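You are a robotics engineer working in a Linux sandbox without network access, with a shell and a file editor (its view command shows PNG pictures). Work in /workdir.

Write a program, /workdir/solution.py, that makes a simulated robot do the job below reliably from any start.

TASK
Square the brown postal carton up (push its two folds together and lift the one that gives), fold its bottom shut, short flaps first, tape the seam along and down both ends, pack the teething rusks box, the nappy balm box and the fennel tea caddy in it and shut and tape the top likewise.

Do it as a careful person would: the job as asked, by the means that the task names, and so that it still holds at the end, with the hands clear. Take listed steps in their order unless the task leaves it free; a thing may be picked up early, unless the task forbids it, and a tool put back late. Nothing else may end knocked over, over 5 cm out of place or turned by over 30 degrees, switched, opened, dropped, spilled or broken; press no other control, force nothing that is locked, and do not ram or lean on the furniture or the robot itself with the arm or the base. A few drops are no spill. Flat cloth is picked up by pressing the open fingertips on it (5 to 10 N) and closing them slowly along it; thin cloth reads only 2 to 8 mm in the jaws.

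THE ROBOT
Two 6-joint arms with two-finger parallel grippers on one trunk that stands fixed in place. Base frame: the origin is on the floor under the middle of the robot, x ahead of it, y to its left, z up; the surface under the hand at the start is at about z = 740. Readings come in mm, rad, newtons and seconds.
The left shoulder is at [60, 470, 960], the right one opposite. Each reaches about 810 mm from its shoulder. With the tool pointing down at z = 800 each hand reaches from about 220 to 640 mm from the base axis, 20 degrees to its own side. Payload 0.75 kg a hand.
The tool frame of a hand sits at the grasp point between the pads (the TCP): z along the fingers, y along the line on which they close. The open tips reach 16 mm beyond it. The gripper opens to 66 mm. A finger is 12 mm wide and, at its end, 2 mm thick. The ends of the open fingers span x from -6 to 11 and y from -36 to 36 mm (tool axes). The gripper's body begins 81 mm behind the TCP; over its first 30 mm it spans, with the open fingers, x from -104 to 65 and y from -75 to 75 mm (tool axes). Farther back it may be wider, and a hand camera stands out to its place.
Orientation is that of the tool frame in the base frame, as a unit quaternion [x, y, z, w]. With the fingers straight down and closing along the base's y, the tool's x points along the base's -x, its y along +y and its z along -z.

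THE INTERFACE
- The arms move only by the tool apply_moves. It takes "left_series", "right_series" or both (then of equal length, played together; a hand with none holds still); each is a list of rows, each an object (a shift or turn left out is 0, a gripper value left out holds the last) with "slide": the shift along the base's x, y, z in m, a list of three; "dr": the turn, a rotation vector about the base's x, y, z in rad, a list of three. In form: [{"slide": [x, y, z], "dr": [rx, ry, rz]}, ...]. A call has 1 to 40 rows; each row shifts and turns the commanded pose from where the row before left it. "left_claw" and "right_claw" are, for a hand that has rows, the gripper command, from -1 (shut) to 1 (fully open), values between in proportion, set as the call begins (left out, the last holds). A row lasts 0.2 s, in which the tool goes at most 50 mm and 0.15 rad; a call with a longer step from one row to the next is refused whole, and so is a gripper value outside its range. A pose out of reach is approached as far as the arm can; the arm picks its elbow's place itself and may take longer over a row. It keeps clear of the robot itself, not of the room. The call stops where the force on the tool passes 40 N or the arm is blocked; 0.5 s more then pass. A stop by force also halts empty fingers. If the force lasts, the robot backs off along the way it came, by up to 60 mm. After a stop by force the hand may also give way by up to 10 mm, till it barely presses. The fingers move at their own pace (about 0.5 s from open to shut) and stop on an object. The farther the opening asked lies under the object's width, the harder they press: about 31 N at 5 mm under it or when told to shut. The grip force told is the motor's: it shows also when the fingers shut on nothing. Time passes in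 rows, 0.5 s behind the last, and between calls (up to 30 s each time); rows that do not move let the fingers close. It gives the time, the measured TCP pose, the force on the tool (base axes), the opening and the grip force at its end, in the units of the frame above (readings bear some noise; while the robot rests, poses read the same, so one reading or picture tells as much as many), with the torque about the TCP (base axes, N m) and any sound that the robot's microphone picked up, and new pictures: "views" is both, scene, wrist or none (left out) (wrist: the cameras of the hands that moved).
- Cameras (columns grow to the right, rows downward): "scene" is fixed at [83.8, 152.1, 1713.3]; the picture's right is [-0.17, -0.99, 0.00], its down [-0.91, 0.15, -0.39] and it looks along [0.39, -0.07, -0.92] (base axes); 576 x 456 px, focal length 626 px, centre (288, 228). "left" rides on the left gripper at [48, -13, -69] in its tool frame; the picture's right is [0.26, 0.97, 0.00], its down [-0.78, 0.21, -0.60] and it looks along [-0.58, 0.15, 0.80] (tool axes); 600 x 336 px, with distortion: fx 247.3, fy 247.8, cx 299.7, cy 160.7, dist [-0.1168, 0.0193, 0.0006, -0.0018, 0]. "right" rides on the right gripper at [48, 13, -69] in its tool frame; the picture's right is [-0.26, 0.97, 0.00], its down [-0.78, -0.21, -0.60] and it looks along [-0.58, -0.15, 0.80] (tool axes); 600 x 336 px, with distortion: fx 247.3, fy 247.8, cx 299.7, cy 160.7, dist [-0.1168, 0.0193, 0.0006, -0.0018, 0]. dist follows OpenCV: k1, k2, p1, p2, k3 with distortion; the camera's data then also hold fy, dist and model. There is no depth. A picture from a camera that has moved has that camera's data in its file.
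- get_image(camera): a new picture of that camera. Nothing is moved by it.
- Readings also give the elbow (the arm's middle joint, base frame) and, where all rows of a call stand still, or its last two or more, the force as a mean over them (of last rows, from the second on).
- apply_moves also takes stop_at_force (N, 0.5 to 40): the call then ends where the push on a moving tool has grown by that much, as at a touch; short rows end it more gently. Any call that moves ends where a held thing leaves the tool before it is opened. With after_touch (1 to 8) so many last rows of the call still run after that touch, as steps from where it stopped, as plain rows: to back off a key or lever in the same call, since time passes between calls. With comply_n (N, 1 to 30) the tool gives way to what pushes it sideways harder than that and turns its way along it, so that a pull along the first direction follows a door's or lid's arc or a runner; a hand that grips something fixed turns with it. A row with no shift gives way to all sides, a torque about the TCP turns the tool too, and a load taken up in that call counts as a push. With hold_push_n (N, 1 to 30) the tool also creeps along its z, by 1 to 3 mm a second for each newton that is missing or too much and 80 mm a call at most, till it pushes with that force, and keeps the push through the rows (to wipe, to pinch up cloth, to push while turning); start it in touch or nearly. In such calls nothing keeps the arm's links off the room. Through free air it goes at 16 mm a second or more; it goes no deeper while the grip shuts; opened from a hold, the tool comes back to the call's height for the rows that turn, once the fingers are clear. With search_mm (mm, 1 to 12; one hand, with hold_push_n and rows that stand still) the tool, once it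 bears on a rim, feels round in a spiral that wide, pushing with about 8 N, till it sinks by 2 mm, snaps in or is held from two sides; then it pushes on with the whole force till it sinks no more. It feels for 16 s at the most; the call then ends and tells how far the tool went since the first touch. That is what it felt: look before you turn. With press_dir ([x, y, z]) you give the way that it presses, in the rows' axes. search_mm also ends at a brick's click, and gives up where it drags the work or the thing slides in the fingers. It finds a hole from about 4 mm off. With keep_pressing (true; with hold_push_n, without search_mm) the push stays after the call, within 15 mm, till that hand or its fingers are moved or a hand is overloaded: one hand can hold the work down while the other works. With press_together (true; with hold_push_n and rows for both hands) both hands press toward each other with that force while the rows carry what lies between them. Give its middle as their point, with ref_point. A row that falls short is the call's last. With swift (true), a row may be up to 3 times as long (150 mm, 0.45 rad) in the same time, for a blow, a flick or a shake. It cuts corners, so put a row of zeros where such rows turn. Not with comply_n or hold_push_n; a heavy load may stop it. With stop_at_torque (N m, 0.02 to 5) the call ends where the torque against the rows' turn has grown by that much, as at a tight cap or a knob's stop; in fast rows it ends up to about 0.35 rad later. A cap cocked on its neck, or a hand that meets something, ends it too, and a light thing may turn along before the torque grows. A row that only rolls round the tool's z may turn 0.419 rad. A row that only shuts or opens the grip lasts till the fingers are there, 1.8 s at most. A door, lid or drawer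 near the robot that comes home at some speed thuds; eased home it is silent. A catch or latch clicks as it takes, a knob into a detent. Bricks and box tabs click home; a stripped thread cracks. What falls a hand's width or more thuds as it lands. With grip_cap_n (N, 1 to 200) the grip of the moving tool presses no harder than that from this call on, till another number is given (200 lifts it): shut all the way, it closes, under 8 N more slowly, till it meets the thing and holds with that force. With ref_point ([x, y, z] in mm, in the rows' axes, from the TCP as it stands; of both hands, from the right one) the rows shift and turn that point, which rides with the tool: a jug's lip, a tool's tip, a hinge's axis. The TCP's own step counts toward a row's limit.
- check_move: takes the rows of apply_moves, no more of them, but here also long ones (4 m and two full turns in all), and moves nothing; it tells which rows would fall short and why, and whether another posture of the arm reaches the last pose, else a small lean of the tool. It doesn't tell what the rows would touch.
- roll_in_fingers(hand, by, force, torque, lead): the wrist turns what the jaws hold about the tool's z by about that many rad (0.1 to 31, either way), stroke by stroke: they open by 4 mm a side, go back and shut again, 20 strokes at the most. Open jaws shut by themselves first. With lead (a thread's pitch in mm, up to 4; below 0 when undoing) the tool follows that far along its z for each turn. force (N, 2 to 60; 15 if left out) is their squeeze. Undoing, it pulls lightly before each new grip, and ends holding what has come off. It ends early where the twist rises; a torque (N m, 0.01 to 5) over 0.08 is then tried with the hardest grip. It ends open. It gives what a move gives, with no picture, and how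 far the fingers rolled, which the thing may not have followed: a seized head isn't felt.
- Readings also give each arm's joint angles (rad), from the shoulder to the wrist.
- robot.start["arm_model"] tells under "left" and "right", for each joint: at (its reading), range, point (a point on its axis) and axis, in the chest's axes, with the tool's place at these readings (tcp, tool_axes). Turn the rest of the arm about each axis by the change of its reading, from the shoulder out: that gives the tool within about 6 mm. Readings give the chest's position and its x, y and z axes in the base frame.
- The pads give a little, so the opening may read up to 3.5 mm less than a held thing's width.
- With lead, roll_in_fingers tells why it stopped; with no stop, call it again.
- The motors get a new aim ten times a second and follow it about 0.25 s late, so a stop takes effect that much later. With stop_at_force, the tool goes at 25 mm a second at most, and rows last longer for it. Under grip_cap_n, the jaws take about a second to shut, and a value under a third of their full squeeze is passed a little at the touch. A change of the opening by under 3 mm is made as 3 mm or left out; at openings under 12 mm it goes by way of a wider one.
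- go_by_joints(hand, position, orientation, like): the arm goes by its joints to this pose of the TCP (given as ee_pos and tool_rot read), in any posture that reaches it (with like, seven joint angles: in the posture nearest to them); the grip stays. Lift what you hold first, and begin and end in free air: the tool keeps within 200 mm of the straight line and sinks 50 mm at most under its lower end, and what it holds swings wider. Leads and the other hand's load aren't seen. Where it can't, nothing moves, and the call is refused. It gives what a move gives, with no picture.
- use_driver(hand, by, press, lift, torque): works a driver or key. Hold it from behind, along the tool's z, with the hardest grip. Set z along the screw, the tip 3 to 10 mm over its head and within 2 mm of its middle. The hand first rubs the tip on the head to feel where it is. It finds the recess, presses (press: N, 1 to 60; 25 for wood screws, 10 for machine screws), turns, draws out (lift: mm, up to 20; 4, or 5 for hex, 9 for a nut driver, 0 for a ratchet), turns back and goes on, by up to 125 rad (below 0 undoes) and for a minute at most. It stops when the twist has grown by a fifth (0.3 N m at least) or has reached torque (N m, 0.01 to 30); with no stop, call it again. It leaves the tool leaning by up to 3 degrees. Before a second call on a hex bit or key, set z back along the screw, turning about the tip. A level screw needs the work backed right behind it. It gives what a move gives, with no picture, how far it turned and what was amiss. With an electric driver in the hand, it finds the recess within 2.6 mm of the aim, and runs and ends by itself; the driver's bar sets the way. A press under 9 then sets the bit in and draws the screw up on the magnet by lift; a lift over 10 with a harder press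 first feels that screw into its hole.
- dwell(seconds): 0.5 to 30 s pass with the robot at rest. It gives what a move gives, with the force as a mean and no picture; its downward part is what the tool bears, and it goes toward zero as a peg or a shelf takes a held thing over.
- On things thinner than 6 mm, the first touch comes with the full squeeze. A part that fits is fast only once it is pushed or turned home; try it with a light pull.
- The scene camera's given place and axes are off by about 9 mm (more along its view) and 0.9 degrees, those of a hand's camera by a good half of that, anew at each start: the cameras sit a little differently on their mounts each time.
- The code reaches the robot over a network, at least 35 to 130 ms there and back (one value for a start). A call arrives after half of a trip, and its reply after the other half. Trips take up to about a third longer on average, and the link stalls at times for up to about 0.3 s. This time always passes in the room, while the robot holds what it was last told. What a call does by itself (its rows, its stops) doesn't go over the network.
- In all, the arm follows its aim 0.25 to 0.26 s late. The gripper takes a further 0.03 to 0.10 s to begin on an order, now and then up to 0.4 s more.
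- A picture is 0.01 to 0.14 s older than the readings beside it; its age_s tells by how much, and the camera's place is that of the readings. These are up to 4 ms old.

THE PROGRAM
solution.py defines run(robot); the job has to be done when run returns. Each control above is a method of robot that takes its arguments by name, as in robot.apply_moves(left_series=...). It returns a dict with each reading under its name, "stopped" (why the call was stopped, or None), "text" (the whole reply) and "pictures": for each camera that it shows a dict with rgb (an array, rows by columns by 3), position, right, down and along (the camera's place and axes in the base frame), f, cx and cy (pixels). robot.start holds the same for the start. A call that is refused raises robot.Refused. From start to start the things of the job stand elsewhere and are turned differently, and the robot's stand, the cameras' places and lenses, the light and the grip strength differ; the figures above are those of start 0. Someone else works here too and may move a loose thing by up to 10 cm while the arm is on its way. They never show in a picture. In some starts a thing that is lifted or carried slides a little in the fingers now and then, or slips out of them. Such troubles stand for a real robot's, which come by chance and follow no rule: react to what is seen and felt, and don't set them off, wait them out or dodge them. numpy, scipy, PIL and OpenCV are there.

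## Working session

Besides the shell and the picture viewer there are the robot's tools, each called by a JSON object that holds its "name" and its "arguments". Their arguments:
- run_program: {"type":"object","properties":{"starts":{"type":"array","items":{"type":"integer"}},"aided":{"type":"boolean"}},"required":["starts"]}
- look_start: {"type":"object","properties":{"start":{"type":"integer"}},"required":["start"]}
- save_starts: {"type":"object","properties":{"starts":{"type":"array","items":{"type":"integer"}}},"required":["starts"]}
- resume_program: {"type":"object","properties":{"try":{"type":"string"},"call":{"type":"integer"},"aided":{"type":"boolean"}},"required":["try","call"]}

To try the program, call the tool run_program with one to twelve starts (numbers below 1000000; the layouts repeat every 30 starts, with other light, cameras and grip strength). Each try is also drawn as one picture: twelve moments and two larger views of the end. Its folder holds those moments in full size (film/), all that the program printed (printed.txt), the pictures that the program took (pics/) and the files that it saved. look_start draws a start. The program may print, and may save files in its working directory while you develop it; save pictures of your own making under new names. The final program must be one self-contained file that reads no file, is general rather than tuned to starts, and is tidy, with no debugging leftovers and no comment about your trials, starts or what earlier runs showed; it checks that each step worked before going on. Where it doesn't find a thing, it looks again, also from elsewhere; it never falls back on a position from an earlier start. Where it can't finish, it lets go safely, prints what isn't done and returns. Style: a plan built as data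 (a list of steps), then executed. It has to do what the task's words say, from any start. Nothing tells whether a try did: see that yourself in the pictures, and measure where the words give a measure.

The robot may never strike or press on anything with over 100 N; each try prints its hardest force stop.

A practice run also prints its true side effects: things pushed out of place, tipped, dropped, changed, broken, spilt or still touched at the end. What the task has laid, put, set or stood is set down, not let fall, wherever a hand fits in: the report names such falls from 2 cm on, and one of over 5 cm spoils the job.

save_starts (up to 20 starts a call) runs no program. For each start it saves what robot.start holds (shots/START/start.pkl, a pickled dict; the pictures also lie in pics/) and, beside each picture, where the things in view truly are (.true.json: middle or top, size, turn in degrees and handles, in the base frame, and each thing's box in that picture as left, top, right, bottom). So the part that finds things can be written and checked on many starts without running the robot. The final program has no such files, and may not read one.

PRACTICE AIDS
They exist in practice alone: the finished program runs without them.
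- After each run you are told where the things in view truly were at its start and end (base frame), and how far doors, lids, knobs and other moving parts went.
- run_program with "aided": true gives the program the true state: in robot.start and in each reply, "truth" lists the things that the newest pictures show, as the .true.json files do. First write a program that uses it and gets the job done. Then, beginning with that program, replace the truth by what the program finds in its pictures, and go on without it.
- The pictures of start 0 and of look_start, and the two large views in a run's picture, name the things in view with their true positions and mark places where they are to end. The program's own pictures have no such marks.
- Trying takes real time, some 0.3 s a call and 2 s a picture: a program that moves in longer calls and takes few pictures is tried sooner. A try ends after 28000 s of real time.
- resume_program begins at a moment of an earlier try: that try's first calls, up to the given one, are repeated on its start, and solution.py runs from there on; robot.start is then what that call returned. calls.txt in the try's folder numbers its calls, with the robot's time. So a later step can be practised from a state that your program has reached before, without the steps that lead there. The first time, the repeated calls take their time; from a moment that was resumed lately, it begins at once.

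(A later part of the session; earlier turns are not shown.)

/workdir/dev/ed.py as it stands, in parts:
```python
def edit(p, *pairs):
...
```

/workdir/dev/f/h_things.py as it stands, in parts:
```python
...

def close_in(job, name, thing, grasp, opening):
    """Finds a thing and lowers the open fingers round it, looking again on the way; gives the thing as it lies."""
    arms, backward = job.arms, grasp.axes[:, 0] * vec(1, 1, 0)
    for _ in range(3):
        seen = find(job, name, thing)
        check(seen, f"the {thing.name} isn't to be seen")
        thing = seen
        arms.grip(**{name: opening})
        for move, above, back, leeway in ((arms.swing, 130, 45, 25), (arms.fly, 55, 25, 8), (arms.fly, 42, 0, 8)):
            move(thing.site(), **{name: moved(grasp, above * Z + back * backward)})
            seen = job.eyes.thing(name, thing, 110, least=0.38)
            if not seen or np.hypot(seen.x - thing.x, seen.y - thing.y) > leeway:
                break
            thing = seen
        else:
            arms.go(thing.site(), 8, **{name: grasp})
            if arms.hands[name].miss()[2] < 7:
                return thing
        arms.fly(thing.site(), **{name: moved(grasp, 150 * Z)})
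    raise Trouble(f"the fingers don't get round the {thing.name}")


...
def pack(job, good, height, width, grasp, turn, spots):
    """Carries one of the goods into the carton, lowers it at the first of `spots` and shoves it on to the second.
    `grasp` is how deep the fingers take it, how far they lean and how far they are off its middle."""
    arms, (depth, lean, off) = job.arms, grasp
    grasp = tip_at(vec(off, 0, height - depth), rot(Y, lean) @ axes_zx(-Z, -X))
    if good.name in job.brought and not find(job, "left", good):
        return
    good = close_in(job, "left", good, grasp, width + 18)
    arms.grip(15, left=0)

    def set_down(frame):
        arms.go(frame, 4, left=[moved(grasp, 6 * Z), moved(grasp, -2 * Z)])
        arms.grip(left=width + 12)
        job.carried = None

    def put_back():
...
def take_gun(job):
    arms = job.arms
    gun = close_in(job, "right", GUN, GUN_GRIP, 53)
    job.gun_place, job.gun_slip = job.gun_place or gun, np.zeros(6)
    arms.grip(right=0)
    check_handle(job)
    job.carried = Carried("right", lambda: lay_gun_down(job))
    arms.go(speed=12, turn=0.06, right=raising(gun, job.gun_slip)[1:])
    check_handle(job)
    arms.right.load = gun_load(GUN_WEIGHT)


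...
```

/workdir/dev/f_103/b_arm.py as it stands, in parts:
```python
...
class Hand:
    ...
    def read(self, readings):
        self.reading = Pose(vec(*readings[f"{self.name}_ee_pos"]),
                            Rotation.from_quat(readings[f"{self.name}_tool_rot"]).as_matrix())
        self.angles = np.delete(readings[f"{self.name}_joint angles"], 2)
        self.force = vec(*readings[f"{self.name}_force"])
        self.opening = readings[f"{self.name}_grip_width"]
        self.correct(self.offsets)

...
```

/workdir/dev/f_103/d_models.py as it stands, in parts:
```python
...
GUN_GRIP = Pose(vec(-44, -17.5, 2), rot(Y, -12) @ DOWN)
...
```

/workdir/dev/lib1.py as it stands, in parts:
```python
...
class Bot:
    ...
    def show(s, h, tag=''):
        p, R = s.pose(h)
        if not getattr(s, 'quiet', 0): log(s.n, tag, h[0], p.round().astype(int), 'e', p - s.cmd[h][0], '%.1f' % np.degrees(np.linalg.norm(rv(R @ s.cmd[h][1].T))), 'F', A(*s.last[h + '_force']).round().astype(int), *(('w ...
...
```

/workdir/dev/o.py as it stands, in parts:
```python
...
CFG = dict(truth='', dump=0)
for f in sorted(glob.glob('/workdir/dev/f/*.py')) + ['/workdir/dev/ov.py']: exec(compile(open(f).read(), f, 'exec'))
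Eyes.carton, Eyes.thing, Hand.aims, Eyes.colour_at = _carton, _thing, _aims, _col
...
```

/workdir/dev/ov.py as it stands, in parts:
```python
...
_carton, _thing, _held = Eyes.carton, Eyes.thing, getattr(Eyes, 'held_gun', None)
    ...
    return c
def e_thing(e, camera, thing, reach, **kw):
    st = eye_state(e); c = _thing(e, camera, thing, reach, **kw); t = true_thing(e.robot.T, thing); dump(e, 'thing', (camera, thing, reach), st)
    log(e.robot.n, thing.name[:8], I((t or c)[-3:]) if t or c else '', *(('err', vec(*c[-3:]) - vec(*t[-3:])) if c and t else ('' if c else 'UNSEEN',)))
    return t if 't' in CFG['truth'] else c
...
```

```bash
cd /workdir && python3 - <<'E'
exec(open('dev/ed.py').read())
edit('dev/f/h_things.py',
'''def close_in(job, name, thing, grasp, opening):
    """Finds a thing and lowers the open fingers round it, looking again on the way; gives the thing as it lies."""
''','''def close_in(job, name, thing, grasp, opening, least):
    """Finds a thing and lowers the open fingers round it, looking again on the way, when the share `least` of its
    outline must show. Gives the thing as it lies."""
''',
'thing, 110, least=0.38)','thing, 110, least)',
'good, grasp, width + 18)','good, grasp, width + 18, least=0.24)',
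'GUN, GUN_GRIP, 53)','GUN, GUN_GRIP, 53, least=0.38)')
edit('dev/ov.py','def e_thing(e, camera, thing, reach, **kw):','def e_thing(e, camera, thing, reach, *a, **kw):','_thing(e, camera, thing, reach, **kw);','_thing(e, camera, thing, reach, *a, **kw);')
E
cat dev/ed.py; grep -n "close_in" dev/f/*.py; cat dev/f/g_carton.py | sed -n 1,330p
```

```text
def edit(p, *pairs):
    p='/workdir/dev/f/'+p if '/' not in p else p; s=open(p).read()
    for a,b in zip(pairs[::2],pairs[1::2]):
        if isinstance(a,tuple):
            i=s.index(a[0]); j=s.index(a[1],i) if a[1] else len(s); s=s[:i]+b+s[j:]
        else:
            assert s.count(a)==1,(p,a,s.count(a)); s=s.replace(a,b)
    open(p,'w').write(s)
dev/f/h_things.py:15:def close_in(job, name, thing, grasp, opening, least):
dev/f/h_things.py:50:    good = close_in(job, "left", good, grasp, width + 18, least=0.24)
dev/f/h_things.py:131:    gun = close_in(job, "right", GUN, GUN_GRIP, 53, least=0.38)
# ---------------------------------------------------------------- the job's state

CLEAR = {"left": Pose(vec(280, 300, 1000), DOWN), "right": Pose(vec(300, -380, 1000), DOWN)}

Carried = namedtuple("Carried", "hand put_back")


class Job:
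    def __init__(self, robot):
        self.arms = Arms(robot)
        self.eyes = Eyes(robot, self.arms)
        self.carton = Carton("lying", 400, 30, -90, 2)
        self.mishaps = Trouble, robot.Refused
        self.attempt, self.might_be = 0, []
        self.carried = self.gun_place = self.gun_slip = None
        self.brought = set()

    def look(self, *expected, cameras=()):
        self.carton = self.eyes.carton(expected or [self.carton], cameras)
        return self.carton

    def stays(self, *expected, cameras=()):
        """Looks whether the carton is still where it was."""
        before = self.carton
        return is_near(self.look(*expected, cameras=cameras), *before[1:4], 15, 6)

    def approach(self, move, site=Carton.site, **paths):
        """Brings the hands up to the carton and looks from there, anew if it has moved."""
        for _ in range(3):
            move(site(self.carton), **paths)
            if self.stays(cameras=HANDS):
                return site(self.carton)
        raise Trouble("the carton doesn't stay put")

    def stand_clear(self):
        self.arms.swing(**CLEAR)

    def take_stock(self):
        """After a mishap the carton may rest another way, and its walls and flaps may stand at any angle."""
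        def variants(carton):
            if carton.stance == "lying":
                return [carton._replace(opening=angle) for angle in (2, 15, 30, 50, 70, 88)]
            return [carton._replace(left=angle, right=angle) for angle in (-25, 0, 20, 50, 88)]

        self.arms.grip(left=OPEN, right=OPEN)
        self.arms.swing(**both(lambda side: Pose(vec(360, 240 * side - 50, 1060), axes_zx(-Z, side * Y))))
        others = [variant for carton in (self.carton, *self.might_be) for variant in variants(carton)]
        carton = self.look(self.carton, *others, cameras=HANDS)
        for flap in Carton._fields[-4:] if carton.stance != "lying" else ():
            others = [carton._replace(**{flap: angle}) for angle in (-15, 20, 55, 90)]
            carton = self.look(carton, *others, cameras=HANDS)

    def put_back(self):
        """Returns what is still in the fingers to where it came from."""
        for _ in range(3):
            self.arms.wait(1)
            if self.carried and self.arms.hands[self.carried.hand].opening > 10:
                with suppress(*self.mishaps):
                    self.carried.put_back()
        self.carried = None

    def let_go(self):
        """Eases off, draws the fingers back and takes the hands away."""
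        hands = self.arms.hands
        self.arms.left.holds = self.arms.right.holds = False
        self.arms.right.load = Load()
        self.arms.go(speed=4, **{name: hand.goal._replace(force=ZERO) for name, hand in hands.items()})
        self.arms.grip(**{name: max(hand.opening, 40) for name, hand in hands.items()})
        backed = {name: moved(hand.goal, 10 * Z - 40 * hand.goal.axes[:, 2]) for name, hand in hands.items()}
        self.arms.fly(speed=12, **{name: [pose, in_reach(name, moved(pose, max(0, 1090 - pose.position[2]) * Z), 200)]
                                   for name, pose in backed.items()})


def survey(job):
    """Finds the flat carton. The hands' cameras then view it two ways, which shows how cameras and joints sit."""
    job.stand_clear()
    job.eyes.calibrate()
    job.look()
    job.approach(job.arms.fly, **both(lambda side: Pose(vec(85 - 225 * side, -10, 270), axes_zx(-Z, -side * X))))
    job.approach(job.arms.fly, **both(lambda side: Pose(vec(85 - 155 * side, -130, 240), rot(Z, 90) @ DOWN)))


# ---------------------------------------------------------------- squaring up

FLAT_PLACE, SQUARING_PLACE = (315, 20, -90), (410, -60, -90)


def drag_into_reach(job):
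    """Draws the flat carton clear of the other things, with the fingertips pressed on it."""
    arms, depth = job.arms, dict.fromkeys(HANDS, 0)

    def press(side, above=0, force=0):
        height = (9.7 + depth["left"] if side > 0 else 13.7 + depth["right"]) + above
        return tip_at(vec(85 - 135 * side, -28, height), axes_zx(-Z, -Y), -force * Z)

    if job.carton.opening > 12 or is_near(job.carton, *FLAT_PLACE, 20, 6):
        return
    arms.grip(left=0, right=0)
    site = job.approach(arms.fly, **both(press, [70]))
    arms.fly(site, **both(press, [20]))
    depth = arms.touch(site, **both(press))
    goal = Carton("lying", *FLAT_PLACE, 2)
    frames = [between(site, goal.site(), t) for t in np.linspace(0, 1, 6)]
    arms.go(speed=10, rest=2, **carried(both(press, [0, 8]), frames))
    arms.go(goal.site(), 4, **both(press, [0], [15]))
    arms.fly(goal.site(), **both(press, [90]))
    check(is_near(job.look(goal), *FLAT_PLACE, 35, 10), "the flat carton didn't come along")


def carried(grips, frames):
    return {name: [within(frame, grip[-1]) for frame in frames] for name, grip in grips.items()}


def slanted(side, tilt):
    """Fingers that point down and toward the lying carton's middle, and close along its length."""
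    return axes_zx(side * sind(tilt) * X - cosd(tilt) * Z, -Y)


class Squaring:
    """The left fingers stand on the table as a stop for the one fold; the right ones push the other fold toward it
    and lift it along its arc."""

    def __init__(self, job):
        self.job, self.arms = job, job.arms
        self.stop, self.fold = vec(-135, -15, 1.9), vec(292, -15, 0.75)
        self.site, self.opening = job.carton.site(), 2

    def tip(self, hand):
        return self.site.axes.T @ (hand.tip - self.site.position)

    def arc(self, opening):
        return self.fold + 170 * vec(cosd(opening) - 1, 0, sind(opening) - sind(2))

    def backstop(self, force=0, tilt=22, above=0):
        push = max(force / 2, force - 6) * X - min(force, 13) * (above == 0) * Z
        return tip_at(self.stop + above * Z, slanted(1, tilt), push)

    def push(self, opening, force, tilt, below=0):
        toward_stop = -unit(vec(240 + 170 * cosd(opening), 0, 170 * sind(opening)))
        return tip_at(self.arc(opening) - below * Z, slanted(-1, tilt), force * toward_stop)

    def astride(self, opening, above=0, down=0):
        """Open fingers on both sides of the lifted fold; pushing it down drives it on along its arc."""
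        axes = slanted(-1, 90 - opening / 2)
        point = self.arc(opening) + (1.5 + above) * Z + axes[:, 2] * (14 * cosd(opening / 2) - 3.5) / sind(opening / 2)
        return tip_at(point, axes, -(2.2 + down * cosd(opening)) / sind(opening) * (down > 0) * X - down * Z)

    def span(self):
        return np.linalg.norm(self.arms.left.tip - self.arms.right.tip)

    def take_hold(self, lift):
        """Feels for the table, then pushes the right fold, just above its crease, until the left one meets the stop."""
        arms, right = self.arms, self.arms.right

        def beside(side, above):
            return tip_at((self.stop if side > 0 else self.fold + 12 * X) + above * Z, slanted(side, 22))

        def poke(along, force=0):
            return tip_at(self.arc(self.opening) + along * X - (self.opening > 6) * 2 * Z, slanted(-1, 22), -force * X)

        def miss():
            return self.site.axes.T @ right.miss()

        arms.grip(left=6, right=0)
        site = self.site = self.job.approach(arms.fly, **both(beside, [90 + 100 * sind(self.job.carton.opening)]))
        self.opening = self.job.carton.opening if self.job.carton.opening > 6 else 2
        feelers = ["left", "right"] if self.opening < 12 else ["left"]
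        arms.fly(site, 15, **{name: beside(HANDS[name], 20) for name in feelers})
        arms.touch(site, **{name: beside(HANDS[name], 0) for name in feelers})
        self.stop, self.fold[2] = self.tip(arms.left), self.tip(arms.hands[feelers[-1]])[2] + lift
        arms.go(site, 6, left=self.backstop()._replace(force=-8 * Z), right=poke(14))
        for _ in range(4):
            arms.go(site, 2, right=[poke(12), poke(6)])
            right.trim(1, Z)
            if abs(miss()[2]) < 0.8:
                break
        held_back = 3.5 + max(0, miss()[0])
        for along in range(-2, -50, -4):
            arms.go(site, 2, right=poke(along))
            if miss()[0] > held_back:
                break
            right.trim(0.6, Z)
        check(miss()[0] > held_back, "the fingers missed the fold")
        self.fold[0] += along + miss()[0]
        arms.go(site, 2, left=self.backstop(9), right=poke(0, 6))

    def prise_open(self):
        """Lifts the fold a little and pushes ever harder until the walls part, which brings the folds closer."""
        arms, span = self.arms, self.span()

        def lift(opening, force):
            return self.push(self.opening + opening, 0, 28)._replace(force=-force * X)

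        if self.opening < 12:
            arms.go(self.site, 5, left=[self.backstop(10), self.backstop(12)], right=[lift(8, 7), lift(8, 13)])
            for force in (12, 16, 20, 24):
                arms.go(self.site, 5, rest=2, left=self.backstop(force), right=lift(18, force))
                if self.span() < span - 3:
                    break
        stages = ((24, 6), (35, 4))
        arms.go(self.site, 6, left=[self.backstop(force) for _, force in stages],
                right=[self.push(max(opening, self.opening + 18), force, 28) for opening, force in stages])
        check(self.span() < span - 9, "the fold didn't give")

    def seen_at(self, opening):
        return Carton("lying", *within(self.site, Pose(at_height(self.fold - 290 * X, 0) + 15 * Y, DOWN)).position[:2],
                      heading(self.site.axes[:, 0]), opening)

    def push_square(self):
        """Carries the half-open carton to where there is room, and bends it well past square, as it springs back."""
        arms, site, least = self.arms, self.site, min(self.opening + 18, 80)

        def push(opening, *how):
            return self.push(max(opening, least), *how)

        arms.go(site, 6, left=self.backstop(3), right=[push(48, 3, 30, 1), push(60, 3, 30, 2)])
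        arms.go(site, 2, left=self.backstop(2, above=5))
        site = self.site = Carton("lying", *SQUARING_PLACE).site()
        arms.go(site, 6, left=[self.backstop(4, 22, 7), self.backstop(3, 30, 7), self.backstop(3, 40, 7)],
                right=[push(60, 4, 30, 2), push(72, 3, 38, 3), push(80, 3, 45, 3)])
        arms.go(site, right=self.push(80, 0, 45, 3)._replace(force=-2 * X))
        arms.grip(right=28)
        above = arms.touch(site, right=self.astride(80)._replace(force=-2 * X))["right"]
        arms.go(site, 3, right=[self.astride(80, above, 10), self.astride(84, above, 11)])
        arms.go(site, 5, rest=0, right=[self.astride(88, above, 11), self.astride(94, above, 10)],
                left=[moved(self.backstop(0, 40, 12), -15 * X), moved(self.backstop(0, 42, 40), -35 * X)])
        arms.fly(site, 25, left=moved(self.backstop(0, 45, 200), -160 * X))
        over = ((100, 9), (107, 8), (114, 7), (120, 6), (126, 5), (132, 5))
        arms.go(site, 6, rest=2, right=[self.astride(opening, above, down) for opening, down in over])
        arms.wait(30)
        arms.wait(30)
        back = ((125, 3), (115, 3), (105, 3), (97, 3), (90, 2), (80, 0))
        arms.go(site, 6, right=[self.astride(opening, above, down) for opening, down in back])
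        arms.fly(site, 8, right=moved(self.astride(80, above), 25 * X + 40 * Z))


def square_up(job):
    if job.carton.opening > 76:
        return
    squaring = Squaring(job)
    job.might_be = [Carton("lying", *SQUARING_PLACE)]
    squaring.take_hold((9, 8, 10)[job.attempt % 3])
    squaring.prise_open()
    squaring.push_square()
    check(job.look(squaring.seen_at(86), squaring.seen_at(50)).opening > 76, "the carton sprang back")


# ---------------------------------------------------------------- moving the squared carton

INVERTED_PLACE, BOTTOM_TAPING_PLACE = (345, -18, 90), (385, -70, 11)
PACKING_PLACE, SHUTTING_PLACE, TOP_TAPING_PLACE = (378, 45, 0), (358, -55, -25), (385, -70, 13)


def tumble(job, grips, start, end, axis, heights, over):
    """Lifts the carton, rolls it by a quarter about an axis of the frame it is held by, and lowers it. `heights` are
    that frame's before and after, and `end` gives its place and axes but for the roll; it stops `over` that."""
    frames = []
    for t in np.linspace(0, 1, 11):
        position, axes, _ = between(start, end, t)
        height = TABLE + heights[0] * cosd(90 * t) + heights[1] * sind(90 * t) + 18
        frames.append(Pose(at_height(position, height), axes @ rot(axis, 90 * t)))
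    job.arms.go(speed=11, turn=0.06, **carried(grips, frames))
    down = moved(frames[-1], (over - 18) * Z)
    job.arms.go(down, 4, **grips)
    return down


def check_pinch(job):
    check(all(0.3 < hand.opening < 6 for hand in job.arms.hands.values()), "a hand missed its flap")


def stand_up(job):
    """Takes the lying carton by its short bottom flaps and stands it on its top flaps."""
    arms = job.arms

    def site(carton):
        return moved(carton.frame(), 58 * cosd(carton.opening) * carton.frame().axes[:, 0])

    def pinch(side, back=0, above=0):
        axes = rot(X, -10) @ axes_zy(Y, -X)
        return Pose(vec(-122 * side, -119, 58 + above) - back * axes[:, 2], axes)

    if job.carton.stance == "inverted":
        return
    job.might_be = [Carton("inverted", *INVERTED_PLACE)]
    arms.grip(left=43, right=43)
    arms.fly(site(job.carton), **both(pinch, [60, 120]))
    frame = job.approach(arms.fly, site, **both(pinch, [60, 10]))
    check(job.carton.opening > 76, "the carton isn't square")
    arms.fly(frame, 10, **both(pinch, [45]))
    arms.go(frame, 8, **both(pinch))
    arms.grip(left=0, right=0)
    check_pinch(job)
    frame = tumble(job, both(pinch), frame, Pose(vec(345, -20, 0), rot(Z, -90)), -X, (88.5, 136.5), 3)
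    arms.grip(left=40, right=40)
    arms.go(frame, 15, **both(pinch, [28]))
    arms.swing(left=Pose(vec(300, 300, 1060), DOWN), right=Pose(vec(300, -330, 1060), DOWN))
    job.look(*job.might_be)


# Where along the seam each hand pinches its long flap, and how it is held, so that both wrists stay within range.
ACROSS = {1: (0, rot(Y, 15) @ axes_zx(-Z, X)), -1: (-30, rot(Y, -52) @ axes_zx(-Z, -X))}
TURNING = {1: (0, rot(Y, 3) @ DOWN), -1: (-25, rot(Y, -45) @ DOWN)}
ALONG = {1: (0, DOWN), -1: (0, DOWN)}
BY_THE_ENDS = {1: (45, DOWN), -1: (45, DOWN)}


def long_pinch(holds, reach=66):
    def pinch(side, angle, back=0, force=0):
        along, axes = holds[side]
        flap = rot(X, side * (angle[side] if isinstance(angle, dict) else angle))
        point = vec(along, side * WIDE, LONG_WALL - SHORT_WALL) + flap @ (reach * Z - back * axes[:, 2])
        return tip_at(point, flap @ axes, -force * Z)
    return pinch


def long_angles(carton):
    return {1: np.clip(carton.left, -30, 20), -1: np.clip(carton.right, -30, 20)}


def take_long_flaps(job, pinch):
    arms = job.arms
    site = job.approach(arms.fly, **both(pinch, (long_angles(job.carton), 55)))
    arms.fly(site, 10, **both(pinch, [long_angles(job.carton)]))
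    arms.grip(left=0, right=0)
    check_pinch(job)
    return site


def bend_out(job, site, pinch, angle, force):
```

```bash
cd /workdir && sed -n 330,590p dev/f/g_carton.py
```

```text
def bend_out(job, site, pinch, angle, force):
    """Bends both pinched long flaps outward by this angle, eases them back to where they will rest, and lets go."""
    arms, rest = job.arms, -0.57 * (angle - 10)
    arms.go(site, 10, 0.06, 3, **both(pinch, *[(a, 0, force) for a in np.linspace(0, -angle, 6)]))
    arms.go(site, 10, 0.06, **both(pinch, *[[a] for a in np.linspace(-angle, rest, 4)]))
    arms.grip(left=40, right=40)
    arms.fly(site, 20, **both(pinch, (rest, 60)))
    return rest


def spread_long_flaps(job, holds=ACROSS, angle=34, force=4):
    """Makes room for the hands between the long flaps."""
    arms, pinch = job.arms, long_pinch(holds)
    angles = long_angles(job.carton)
    if job.attempt and max(angles.values()) < -0.3 * angle:
        return
    arms.grip(left=40, right=40)
    arms.fly(job.carton.site(), **both(pinch, (angles, 110)))
    site = take_long_flaps(job, pinch)
    rest = bend_out(job, site, pinch, angle, force)
    arms.fly(site, 20, **both(pinch, (0, 120)))
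    carton = job.look(job.carton._replace(left=rest, right=rest))
    check(max(carton.left, carton.right) < -4, "the long flaps didn't stay spread")


def slide(job, x, y, yaw, slack=1):
    """Slides the standing carton to this place by its long flaps, and again if it ends up too far off."""
    arms = job.arms
    for _ in range(3):
        if is_near(job.carton, x, y, yaw, 9 * slack, 4 * slack):
            return
        holds = ALONG if job.carton.yaw < 50 else TURNING if yaw < 50 else ACROSS
        pinch, angles = long_pinch(holds), long_angles(job.carton)
        arms.grip(left=40, right=40)
        arms.swing(job.carton.site(), **both(pinch, (angles, 90 if holds is ALONG else 62)))
        site, angles = take_long_flaps(job, pinch), long_angles(job.carton)
        goal = job.carton._replace(x=x, y=y, yaw=yaw)
        job.might_be = [goal, goal._replace(yaw=(job.carton.yaw + yaw) / 2)]
        frames = [between(site, goal.site(), t) for t in np.linspace(0, 1, 10)]
        arms.go(speed=11, turn=0.08, rest=2, **carried(both(pinch, [angles]), frames))
        arms.grip(left=40, right=40)
        arms.fly(goal.site(), 20, **both(pinch, (angles, 70 if holds is ALONG else 50)))
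        job.look(goal)
    check(is_near(job.carton, x, y, yaw, 15 * slack, 6 * slack), "the carton didn't slide into place")


def tip_over(job):
    """Clamps the inverted carton between the hands and rolls it onto its far end."""
    arms = job.arms

    def site(carton):
        return within(carton.site(), Pose(vec(-25, 0, -SHORT_WALL), np.eye(3)))

    def clamp(side, half, force=0, above=0, tilt=0):
        return tip_at(vec(0, side * half, above), rot(X, side * (tilt - 90)) @ axes_zx(-Z, side * Y), -side * force * Y)

    if job.carton.stance == "on end":
        return
    job.might_be = [Carton("on end", 412, -20, 0)]
    arms.swing(site(job.carton), **both(clamp, (170, 0, 170, 40)))
    arms.grip(left=63, right=63)
    frame = job.approach(arms.fly, site, **both(clamp, (150, 0, 100, 30)))
    arms.fly(frame, **both(clamp, (115, 0, 20, 15), [105]))
    arms.go(frame, 4, **both(clamp, [88.5], (88.5, 10)))
    frame = tumble(job, both(clamp, (88.5, 10)), frame, Pose(vec(410, -20, 0), np.eye(3)), Y, (136.5, 148.5), -3)
    arms.go(moved(frame, 3 * Z), 4, **both(clamp, [88.5], [110]))
    arms.fly(moved(frame, 63 * Z), **both(clamp, [140]))
    job.look(*job.might_be)


def set_upright(job):
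    """Takes the carton by its long top flaps, sets it on its bottom and spreads those flaps."""
    arms, pinch = job.arms, long_pinch(BY_THE_ENDS, 60)

    def site(carton):
        return moved(carton.site(), -SHORT_WALL * carton.site().axes[:, 2])

    def hold(side, back=0, above=0, out=0):
        return moved(pinch(side, 0, back), vec(above, side * out, SHORT_WALL))

    if job.carton.stance == "upright":
        return spread_long_flaps(job, ALONG, 52, 0)
    job.might_be = [Carton("upright", *PACKING_PLACE)]
    arms.swing(**both(lambda side: Pose(vec(300, 260 * side - 20, 1000), rot(Y, -45) @ DOWN)))
    arms.grip(left=43, right=43)
    arms.fly(site(job.carton), **both(hold, (70, 30, 60)))
    frame = job.approach(arms.fly, site, **both(hold, (60, 10)))
    arms.fly(frame, 10, **both(hold, [45]))
    arms.go(frame, 8, **both(hold))
    arms.grip(left=0, right=0)
    check_pinch(job)
    frame = tumble(job, both(hold), frame, Pose(vec(372, 45, 0), rot(Y, -90)), Y, (123.5, 52.25), -5)
    frame = moved(frame, SHORT_WALL * Z)
    rest = bend_out(job, frame, pinch, 52, 0)
    arms.fly(frame, 20, **both(lambda side: moved(pinch(side, rest, 110), 40 * side * Y)))
    job.look(job.might_be[0]._replace(left=rest, right=rest))


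# ---------------------------------------------------------------- folding the flaps

def on_flap(outward, hinge, radius, angle, axes, off, force):
    """Fingertips `off` the outer face of a flap that is folded in by this angle, `radius` from its hinge."""
    normal = outward * cosd(angle) + Z * sind(angle)
    return tip_at(hinge + radius * (Z * cosd(angle) - outward * sind(angle)) + off * normal, axes, -force * normal)


def on_short_flap(end, angle, off, force, tilt, roll=0):
    axes = rot(X, roll) @ rot(Y, end * tilt) @ axes_zx(-Z, -end * X)
    off += 2 + 6 * abs(cosd(angle + tilt))
    return on_flap(end * X, end * LONG * X, np.interp(angle, [90, 150], [66, 60]), angle, axes, off, force)


def on_long_flap(side, angle, off=0, force=0):
    tilt = np.interp(angle, [-25, 40, 90], [58, 42, 35])
    axes = rot(X, -side * tilt) @ axes_zx(-Z, -side * Y)
    off += 2 + 6 * abs(cosd(angle + tilt))
    return on_flap(side * Y, vec(20, side * WIDE, 3.5), np.interp(angle, [40, 90], [68, 56]), angle, axes, off, force)


def beside(side, along=20, out=170, above=130):
    return tip_at(vec(along, side * out, above), rot(X, -side * 40) @ axes_zx(-Z, -side * Y))


def short_fold(*angles):
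    return [(angle, 0, min(angle / 25, 4)) for angle in angles]


OVERBEND, EASE_BACK = short_fold(105, 120, 130, 140, 155), [[angle] for angle in (140, 125, 110, 95, 80)]


def fold_bottom_short_flaps(job):
    """Bends both short flaps far into the empty carton, so that they spring back no farther than level."""
    arms = job.arms

    def push(side, angle, off=0, force=0):
        return on_short_flap(side, angle, off, force, np.interp(angle, [0, 70, 100, 150], [40, 30, 22, 0]))

    def above(side):
        return tip_at(vec(150 * side, 0, 150), rot(Y, 30 * side) @ axes_zx(-Z, -side * X))

    def on_the_way(side):
        return tip_at(vec(190 * side, 0, 190), rot(Y, 20 * side) @ axes_zx(-Z, Y))

    arms.fly(job.carton.site(), **both(on_the_way))
    arms.grip(left=59, right=59)
    site = job.approach(arms.fly, **both(above))
    arms.fly(site, 15, **both(push, (0, 30), (0, 12)))
    arms.go(site, 6, **both(push, *short_fold(0, 15, 30, 45, 60, 75, 90), *OVERBEND))
    arms.wait(15)
    arms.go(site, 8, **both(push, *EASE_BACK))
    arms.fly(site, **both(above))
    carton = job.look(job.carton._replace(near=100, far=100), cameras=HANDS)
    check(min(carton.near, carton.far) > 84, "the short flaps sprang back")


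def fold_top_short_flaps(job):
    """Bends the far flap well in, over the empty half, and the near one, over the goods, until it is level."""
    arms = job.arms

    def push(side, angle, off=0, force=0):
        if side > 0:
            return on_short_flap(-1, angle, off, force, np.interp(angle, [0, 70, 100], [40, 30, 25]))
        tilt = np.interp(angle, [0, 70, 100, 150], [25, 15, 10, -5])
        return on_short_flap(1, angle, off, force, tilt, np.interp(angle, [0, 30, 60], [30, 15, 0]))

    def above(side, angle, off, height):
        pose = push(side, angle, off)
        return tip_at(at_height(pose.position + TO_TIP * pose.axes[:, 2], height), pose.axes)

    arms.grip(left=50, right=50)
    site = job.approach(arms.swing, **both(above, (0, 30, 140)))
    arms.fly(site, 15, **both(push, (0, 30), (0, 12)))
    arms.go(site, 6, **both(push, *short_fold(0, 15, 30, 45, 60, 75, 92)))
    arms.go(site, 6, right=both(push, *OVERBEND)["right"])
    arms.wait(15)
    arms.go(site, 8, left=[push(1, angle) for angle in (85, 75, 65, 55, 45)], right=both(push, *EASE_BACK)["right"])
    arms.fly(site, left=above(1, 30, 0, 130), right=above(-1, 50, 0, 130))
    carton = job.look(*(job.carton._replace(near=55, far=far) for far in (98, 78, 58)), cameras=HANDS)
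    check(carton.far > 84, "the far flap sprang back")


def long_fold(first):
    angles = (first, 0, 15, 30, 45, 60, 75, 90)
    return [(angle, 0, np.interp(angle, [first, 30, 90], [0, 3, 8.5])) for angle in angles]


def check_pressed(*hands):
    for hand in hands:
        check(np.linalg.norm(hand.miss()) < 11, f"the {hand.name} long flap doesn't go down")


def fold_bottom_long_flaps(job):
    arms = job.arms
    arms.grip(left=59, right=59)
    site = job.approach(arms.swing if job.attempt else arms.fly, **both(beside))
    arms.fly(site, 15, **both(on_long_flap, (-15, 35), (-15, 12)))
    arms.go(site, 6, **both(on_long_flap, *long_fold(-15)))
    check_pressed(arms.left, arms.right)


def fold_top_long_flaps(job):
    """The left hand keeps the near flap level until the right long flap lies on it."""
    arms = job.arms

    def on_near_flap(angle, off=0, force=0):
        axes = rot(Y, -np.interp(angle, [0, 60, 90], [30, 20, 10])) @ rot(Z, -15) @ axes_zx(-Z, -Y)
        return on_flap(-X, vec(-LONG, 35, 0), np.interp(angle, [0, 90], [66, 55]), angle, axes, off + 4, force)

    def fold(name):
        arms.fly(site, 15, **{name: both(on_long_flap, (-23, 35), (-23, 12))[name]})
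        arms.go(site, 6, **{name: both(on_long_flap, *long_fold(-23))[name]})
        check_pressed(arms.hands[name])

    if job.carton.near > 80:
        arms.grip(left=59, right=59)
        site = job.approach(arms.swing, **both(beside, (20, 180)))
        fold("right")
        return fold("left")
    arms.grip(left=0, right=59)
    site = job.approach(arms.swing, left=on_near_flap(50, 75), right=beside(-1, out=180))
    arms.go(site, 8, rest=2, left=[on_near_flap(*stage) for stage in ((50, 15), (60, 0, 2), (75, 0, 3), (92, 0, 4))])
    fold("right")
    arms.fly(site, 15, left=[on_near_flap(90, 10), on_near_flap(90, 115)._replace(axes=on_near_flap(40).axes)])
    arms.fly(site, left=beside(1, out=180))
    arms.grip(left=59)
    fold("left")


HOLDING = rot(Z, -25) @ rot(Y, -38) @ DOWN


def hold_shut(job):
    """The left hand takes over both long flaps, one finger on each, near the seam's near end."""
    arms, site = job.arms, job.carton.site()

    def across_seam(angle, off=0, force=0):
        return moved(on_flap(Y, vec(-70, WIDE - 30, 7.2), 57, angle, HOLDING, 1.75, force), off * Z)

    arms.wait(5)
    arms.go(site, 8, rest=0, left=[on_long_flap(1, angle) for angle in (80, 65, 50, 35)])
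    arms.fly(site, left=[beside(1, 0, 120, 120), tip_at(vec(-70, 90, 120), rot(Z, -25) @ rot(Y, -20) @ DOWN),
                         across_seam(45, 45)])
    arms.grip(left=OPEN)
    arms.fly(site, 10, left=across_seam(45, 12))
    stages = ((50, 1), (60, 3), (75, 6), (90, 10), (90, 14))
    arms.go(site, 5, rest=2, left=[across_seam(angle, 0, force) for angle, force in stages])
    arms.go(site, 5, rest=0, right=on_long_flap(-1, 90))
    arms.fly(site, 20, right=[on_long_flap(-1, 90, 25), beside(-1, above=120)])
    arms.swing(right=CLEAR["right"])
    angles = (90, 90), (90, 52), (52, 52), (-10, -10)
    states = [job.carton._replace(left=left, right=right, near=92, far=92) for left, right in angles]
    check(job.stays(*states, cameras=["left"]), "the carton got pushed aside")
    check(min(job.carton.left, job.carton.right) > 70, "a long flap got away")
```

```bash
cd /workdir && dev/B dump=1 && df -h /workdir | tail -1; du -sh runs; ls runs/107_start150
```

```text
/dev/vda        252G   19G   63G  23% /
17G	runs
calls.txt
cases.pkl
checks.txt
film
film.png
log.txt
moves.txt
pics
printed.txt
solution.py
steps.pkl
```

{"name": "run_program", "arguments": {"starts": [152,153,154,155,156,157,158,159,160,161,162,163], "aided": true}}

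```text
start 152: the program ran to its end; ended at 1107 s after 585 calls; force stops 0; side effects: none; picture: runs/108_start152/film.png
truly, at the start (base frame, mm): brown postal carton middle [388.0, 53.0, 742.0], turned -91.0 degrees; teething rusks box middle [503.0, 275.0, 779.0], turned -88.0 degrees; brown postal carton inside top [343.0, 53.0, 828.0], turned -91.0 degrees; nappy balm box middle [328.0, 270.0, 761.0], turned -84.0 degrees; fennel tea caddy middle [416.0, 272.0, 780.0], turned -88.0 degrees; brown postal carton front bottom flap middle [294.0, 54.0, 742.0], turned to 0.0 degrees (shut 90.0, open 0.0); brown postal carton left bottom flap middle [299.0, 89.0, 749.0], turned to 0.0 degrees (shut 90.0, open 0.0); brown postal carton back bottom flap middle [291.0, -116.0, 752.0], turned to 0.0 degrees (shut 90.0, open 0.0); brown postal carton left wall middle [389.0, 88.0, 749.0], turned to 2.0 degrees (shut 90.0, open 0.0); cream goods tray middle [418.0, 273.0, 747.0], turned -88.0 degrees; brown postal carton back wall middle [385.0, -117.0, 752.0], turned to 178.0 degrees (shut 90.0, open 0.0); brown postal carton left top flap middle [478.0, 86.0, 749.0], turned to 0.0 degrees (shut 90.0, open 0.0); brown postal carton front top flap middle [482.0, 51.0, 742.0], turned to 0.0 degrees (shut 90.0, open 0.0); brown postal carton back top flap middle [479.0, -119.0, 752.0], turned to 0.0 degrees (shut 90.0, open 0.0)
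truly, at the end (base frame, mm): brown postal carton middle [361.0, 17.0, 792.0], turned 13.0 degrees; red tape gun middle [433.0, -339.0, 769.0], turned 19.0 degrees; cream goods tray middle [418.0, 272.0, 747.0], turned -88.0 degrees; brown postal carton back wall middle [407.0, -151.0, 792.0], turned to 92.3 degrees (shut 90.0, open 0.0); brown postal carton back top flap middle [397.0, -109.0, 843.0], turned to 89.9 degrees (shut 90.0, open 0.0); brown postal carton left top flap middle [307.0, -84.0, 839.0], turned to 90.0 degrees (shut 90.0, open 0.0); brown postal carton left wall middle [266.0, -95.0, 792.0], turned to 87.7 degrees (shut 90.0, open 0.0); brown postal carton front top flap middle [371.0, -26.0, 843.0], turned to 90.3 degrees (shut 90.0, open 0.0); brown postal carton right top flap middle [461.0, -51.0, 835.0], turned to 95.0 degrees (shut 90.0, open 0.0); brown postal carton right wall middle [503.0, -40.0, 792.0], turned to 87.7 degrees (shut 90.0, open 0.0)
truly, parts that move: brown postal carton front bottom flap turns from 90 (shut) to 0 (open) degrees: 0 at the start, -32.6 to 90.4 on the way, 90.1 at the end; brown postal carton left bottom flap turns from 90 (shut) to 0 (open) degrees: 0 at the start, 0 to 157.2 on the way, 89.8 at the end; brown postal carton back bottom flap turns from 90 (shut) to 0 (open) degrees: 0 at the start, -33 to 90.4 on the way, 90.1 at the end; brown postal carton left wall turns from 90 (shut) to 0 (open) degrees: 2 at the start, 2 to 131.3 on the way, 87.7 at the end; brown postal carton back wall turns from 90 (shut) to 0 (open) degrees: 178 at the start, 48.7 to 178 on the way, 92.3 at the end; brown postal carton left top flap turns from 90 (shut) to 0 (open) degrees: 0 at the start, -1.3 to 95.7 on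 the way, 90 at the end; brown postal carton front top flap turns from 90 (shut) to 0 (open) degrees: 0 at the start, -51.5 to 90.3 on the way, 90.3 at the end; brown postal carton back top flap turns from 90 (shut) to 0 (open) degrees: 0 at the start, -50.6 to 90.4 on the way, 89.9 at the end
The carton is packed and taped.

start 153: the program ran to its end; ended at 1156 s after 589 calls; force stops 0; side effects: none; picture: runs/108_start153/film.png
truly, at the start (base frame, mm): brown postal carton middle [441.0, 16.0, 742.0], turned -91.0 degrees; teething rusks box middle [494.0, 307.0, 779.0], turned -87.0 degrees; brown postal carton inside top [397.0, 17.0, 828.0], turned -91.0 degrees; nappy balm box middle [319.0, 299.0, 761.0], turned -83.0 degrees; fennel tea caddy middle [407.0, 303.0, 780.0], turned -87.0 degrees; brown postal carton front bottom flap middle [348.0, 17.0, 742.0], turned to 0.0 degrees (shut 90.0, open 0.0); brown postal carton left bottom flap middle [352.0, 53.0, 749.0], turned to 0.0 degrees (shut 90.0, open 0.0); brown postal carton left wall middle [442.0, 51.0, 749.0], turned to 2.0 degrees (shut 90.0, open 0.0); brown postal carton back bottom flap middle [345.0, -152.0, 752.0], turned to 0.0 degrees (shut 90.0, open 0.0); brown postal carton back wall middle [439.0, -154.0, 752.0], turned to 178.0 degrees (shut 90.0, open 0.0); brown postal carton left top flap middle [532.0, 50.0, 749.0], turned to 0.0 degrees (shut 90.0, open 0.0); brown postal carton front top flap middle [535.0, 15.0, 742.0], turned to 0.0 degrees (shut 90.0, open 0.0); brown postal carton back top flap middle [533.0, -155.0, 752.0], turned to 0.0 degrees (shut 90.0, open 0.0); cream goods tray middle [409.0, 303.0, 747.0], turned -87.0 degrees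; red tape gun middle [459.0, -416.0, 769.0], turned 31.0 degrees
truly, at the end (base frame, mm): brown postal carton middle [371.0, 16.0, 792.0], turned 11.0 degrees; cream goods tray middle [409.0, 303.0, 747.0], turned -87.0 degrees; red tape gun middle [464.0, -417.0, 769.0], turned 30.0 degrees; brown postal carton back wall middle [411.0, -153.0, 792.0], turned to 92.1 degrees (shut 90.0, open 0.0); brown postal carton back top flap middle [403.0, -111.0, 843.0], turned to 89.9 degrees (shut 90.0, open 0.0); brown postal carton left top flap middle [314.0, -83.0, 839.0], turned to 90.0 degrees (shut 90.0, open 0.0); brown postal carton left wall middle [272.0, -93.0, 792.0], turned to 87.9 degrees (shut 90.0, open 0.0); brown postal carton front top flap middle [380.0, -27.0, 843.0], turned to 90.3 degrees (shut 90.0, open 0.0); brown postal carton right top flap middle [469.0, -55.0, 834.0], turned to 96.5 degrees (shut 90.0, open 0.0)
truly, parts that move: brown postal carton front bottom flap turns from 90 (shut) to 0 (open) degrees: 0 at the start, -31.9 to 90.4 on the way, 90.1 at the end; brown postal carton left bottom flap turns from 90 (shut) to 0 (open) degrees: 0 at the start, -1.5 to 157.1 on the way, 89.8 at the end; brown postal carton left wall turns from 90 (shut) to 0 (open) degrees: 2 at the start, 2 to 134.9 on the way, 87.9 at the end; brown postal carton back bottom flap turns from 90 (shut) to 0 (open) degrees: 0 at the start, -32.2 to 90.5 on the way, 90.1 at the end; brown postal carton back wall turns from 90 (shut) to 0 (open) degrees: 178 at the start, 45.1 to 178 on the way, 92.1 at the end; brown postal carton left top flap turns from 90 (shut) to 0 (open) degrees: 0 at the start, -1.2 to 92.1 on the way, 90 at the end; brown postal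 carton front top flap turns from 90 (shut) to 0 (open) degrees: 0 at the start, -50.7 to 90.3 on the way, 90.3 at the end; brown postal carton back top flap turns from 90 (shut) to 0 (open) degrees: 0 at the start, -51 to 90.4 on the way, 89.9 at the end
The carton is packed and taped.

start 154: the program ran to its end; ended at 1146 s after 616 calls; force stops 0; side effects: none; picture: runs/108_start154/film.png
truly, at the start (base frame, mm): teething rusks box middle [567.0, 294.0, 779.0], turned -104.0 degrees; brown postal carton inside top [334.0, 1.0, 828.0], turned -82.0 degrees; nappy balm box middle [397.0, 336.0, 761.0], turned -100.0 degrees; fennel tea caddy middle [483.0, 315.0, 780.0], turned -104.0 degrees; brown postal carton left wall middle [373.0, 42.0, 749.0], turned to 2.0 degrees (shut 90.0, open 0.0); brown postal carton left bottom flap middle [284.0, 29.0, 749.0], turned to 0.0 degrees (shut 90.0, open 0.0); brown postal carton front bottom flap middle [285.0, -6.0, 742.0], turned to 0.0 degrees (shut 90.0, open 0.0); brown postal carton back wall middle [403.0, -161.0, 752.0], turned to 178.0 degrees (shut 90.0, open 0.0); brown postal carton left top flap middle [462.0, 55.0, 749.0], turned to 0.0 degrees (shut 90.0, open 0.0); brown postal carton front top flap middle [471.0, 21.0, 742.0], turned to 0.0 degrees (shut 90.0, open 0.0); brown postal carton back bottom flap middle [310.0, -174.0, 752.0], turned to 0.0 degrees (shut 90.0, open 0.0); cream goods tray middle [485.0, 314.0, 747.0], turned -104.0 degrees; brown postal carton back top flap middle [496.0, -147.0, 752.0], turned to 0.0 degrees (shut 90.0, open 0.0)
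truly, at the end (base frame, mm): brown postal carton middle [364.0, 12.0, 792.0], turned 12.0 degrees; brown postal carton back wall middle [408.0, -156.0, 792.0], turned to 92.3 degrees (shut 90.0, open 0.0); brown postal carton back top flap middle [399.0, -114.0, 843.0], turned to 89.9 degrees (shut 90.0, open 0.0); cream goods tray middle [485.0, 314.0, 747.0], turned -104.0 degrees; brown postal carton left top flap middle [309.0, -87.0, 839.0], turned to 90.0 degrees (shut 90.0, open 0.0); brown postal carton left wall middle [267.0, -98.0, 792.0], turned to 87.7 degrees (shut 90.0, open 0.0); red tape gun middle [560.0, -424.0, 769.0], turned 2.0 degrees; brown postal carton front top flap middle [374.0, -30.0, 843.0], turned to 90.3 degrees (shut 90.0, open 0.0); brown postal carton right top flap middle [464.0, -56.0, 836.0], turned to 94.7 degrees (shut 90.0, open 0.0); brown postal carton right wall middle [505.0, -46.0, 792.0], turned to 87.7 degrees (shut 90.0, open 0.0)
truly, parts that move: brown postal carton left wall turns from 90 (shut) to 0 (open) degrees: 2 at the start, 2 to 131.4 on the way, 87.7 at the end; brown postal carton left bottom flap turns from 90 (shut) to 0 (open) degrees: 0 at the start, -0.3 to 158 on the way, 89.8 at the end; brown postal carton front bottom flap turns from 90 (shut) to 0 (open) degrees: 0 at the start, -31.4 to 90.4 on the way, 90 at the end; brown postal carton back wall turns from 90 (shut) to 0 (open) degrees: 178 at the start, 48.6 to 178 on the way, 92.3 at the end; brown postal carton left top flap turns from 90 (shut) to 0 (open) degrees: 0 at the start, 0 to 94.8 on the way, 90 at the end; brown postal carton front top flap turns from 90 (shut) to 0 (open) degrees: 0 at the start, -49.5 to 90.3 on the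 way, 90.3 at the end; brown postal carton back bottom flap turns from 90 (shut) to 0 (open) degrees: 0 at the start, -31.9 to 90.4 on the way, 90 at the end; brown postal carton back top flap turns from 90 (shut) to 0 (open) degrees: 0 at the start, -49.6 to 90.4 on the way, 89.9 at the end
The carton is packed and taped.

start 155: the program ran to its end; ended at 1132 s after 587 calls; force stops 0; side effects: none; picture: runs/108_start155/film.png
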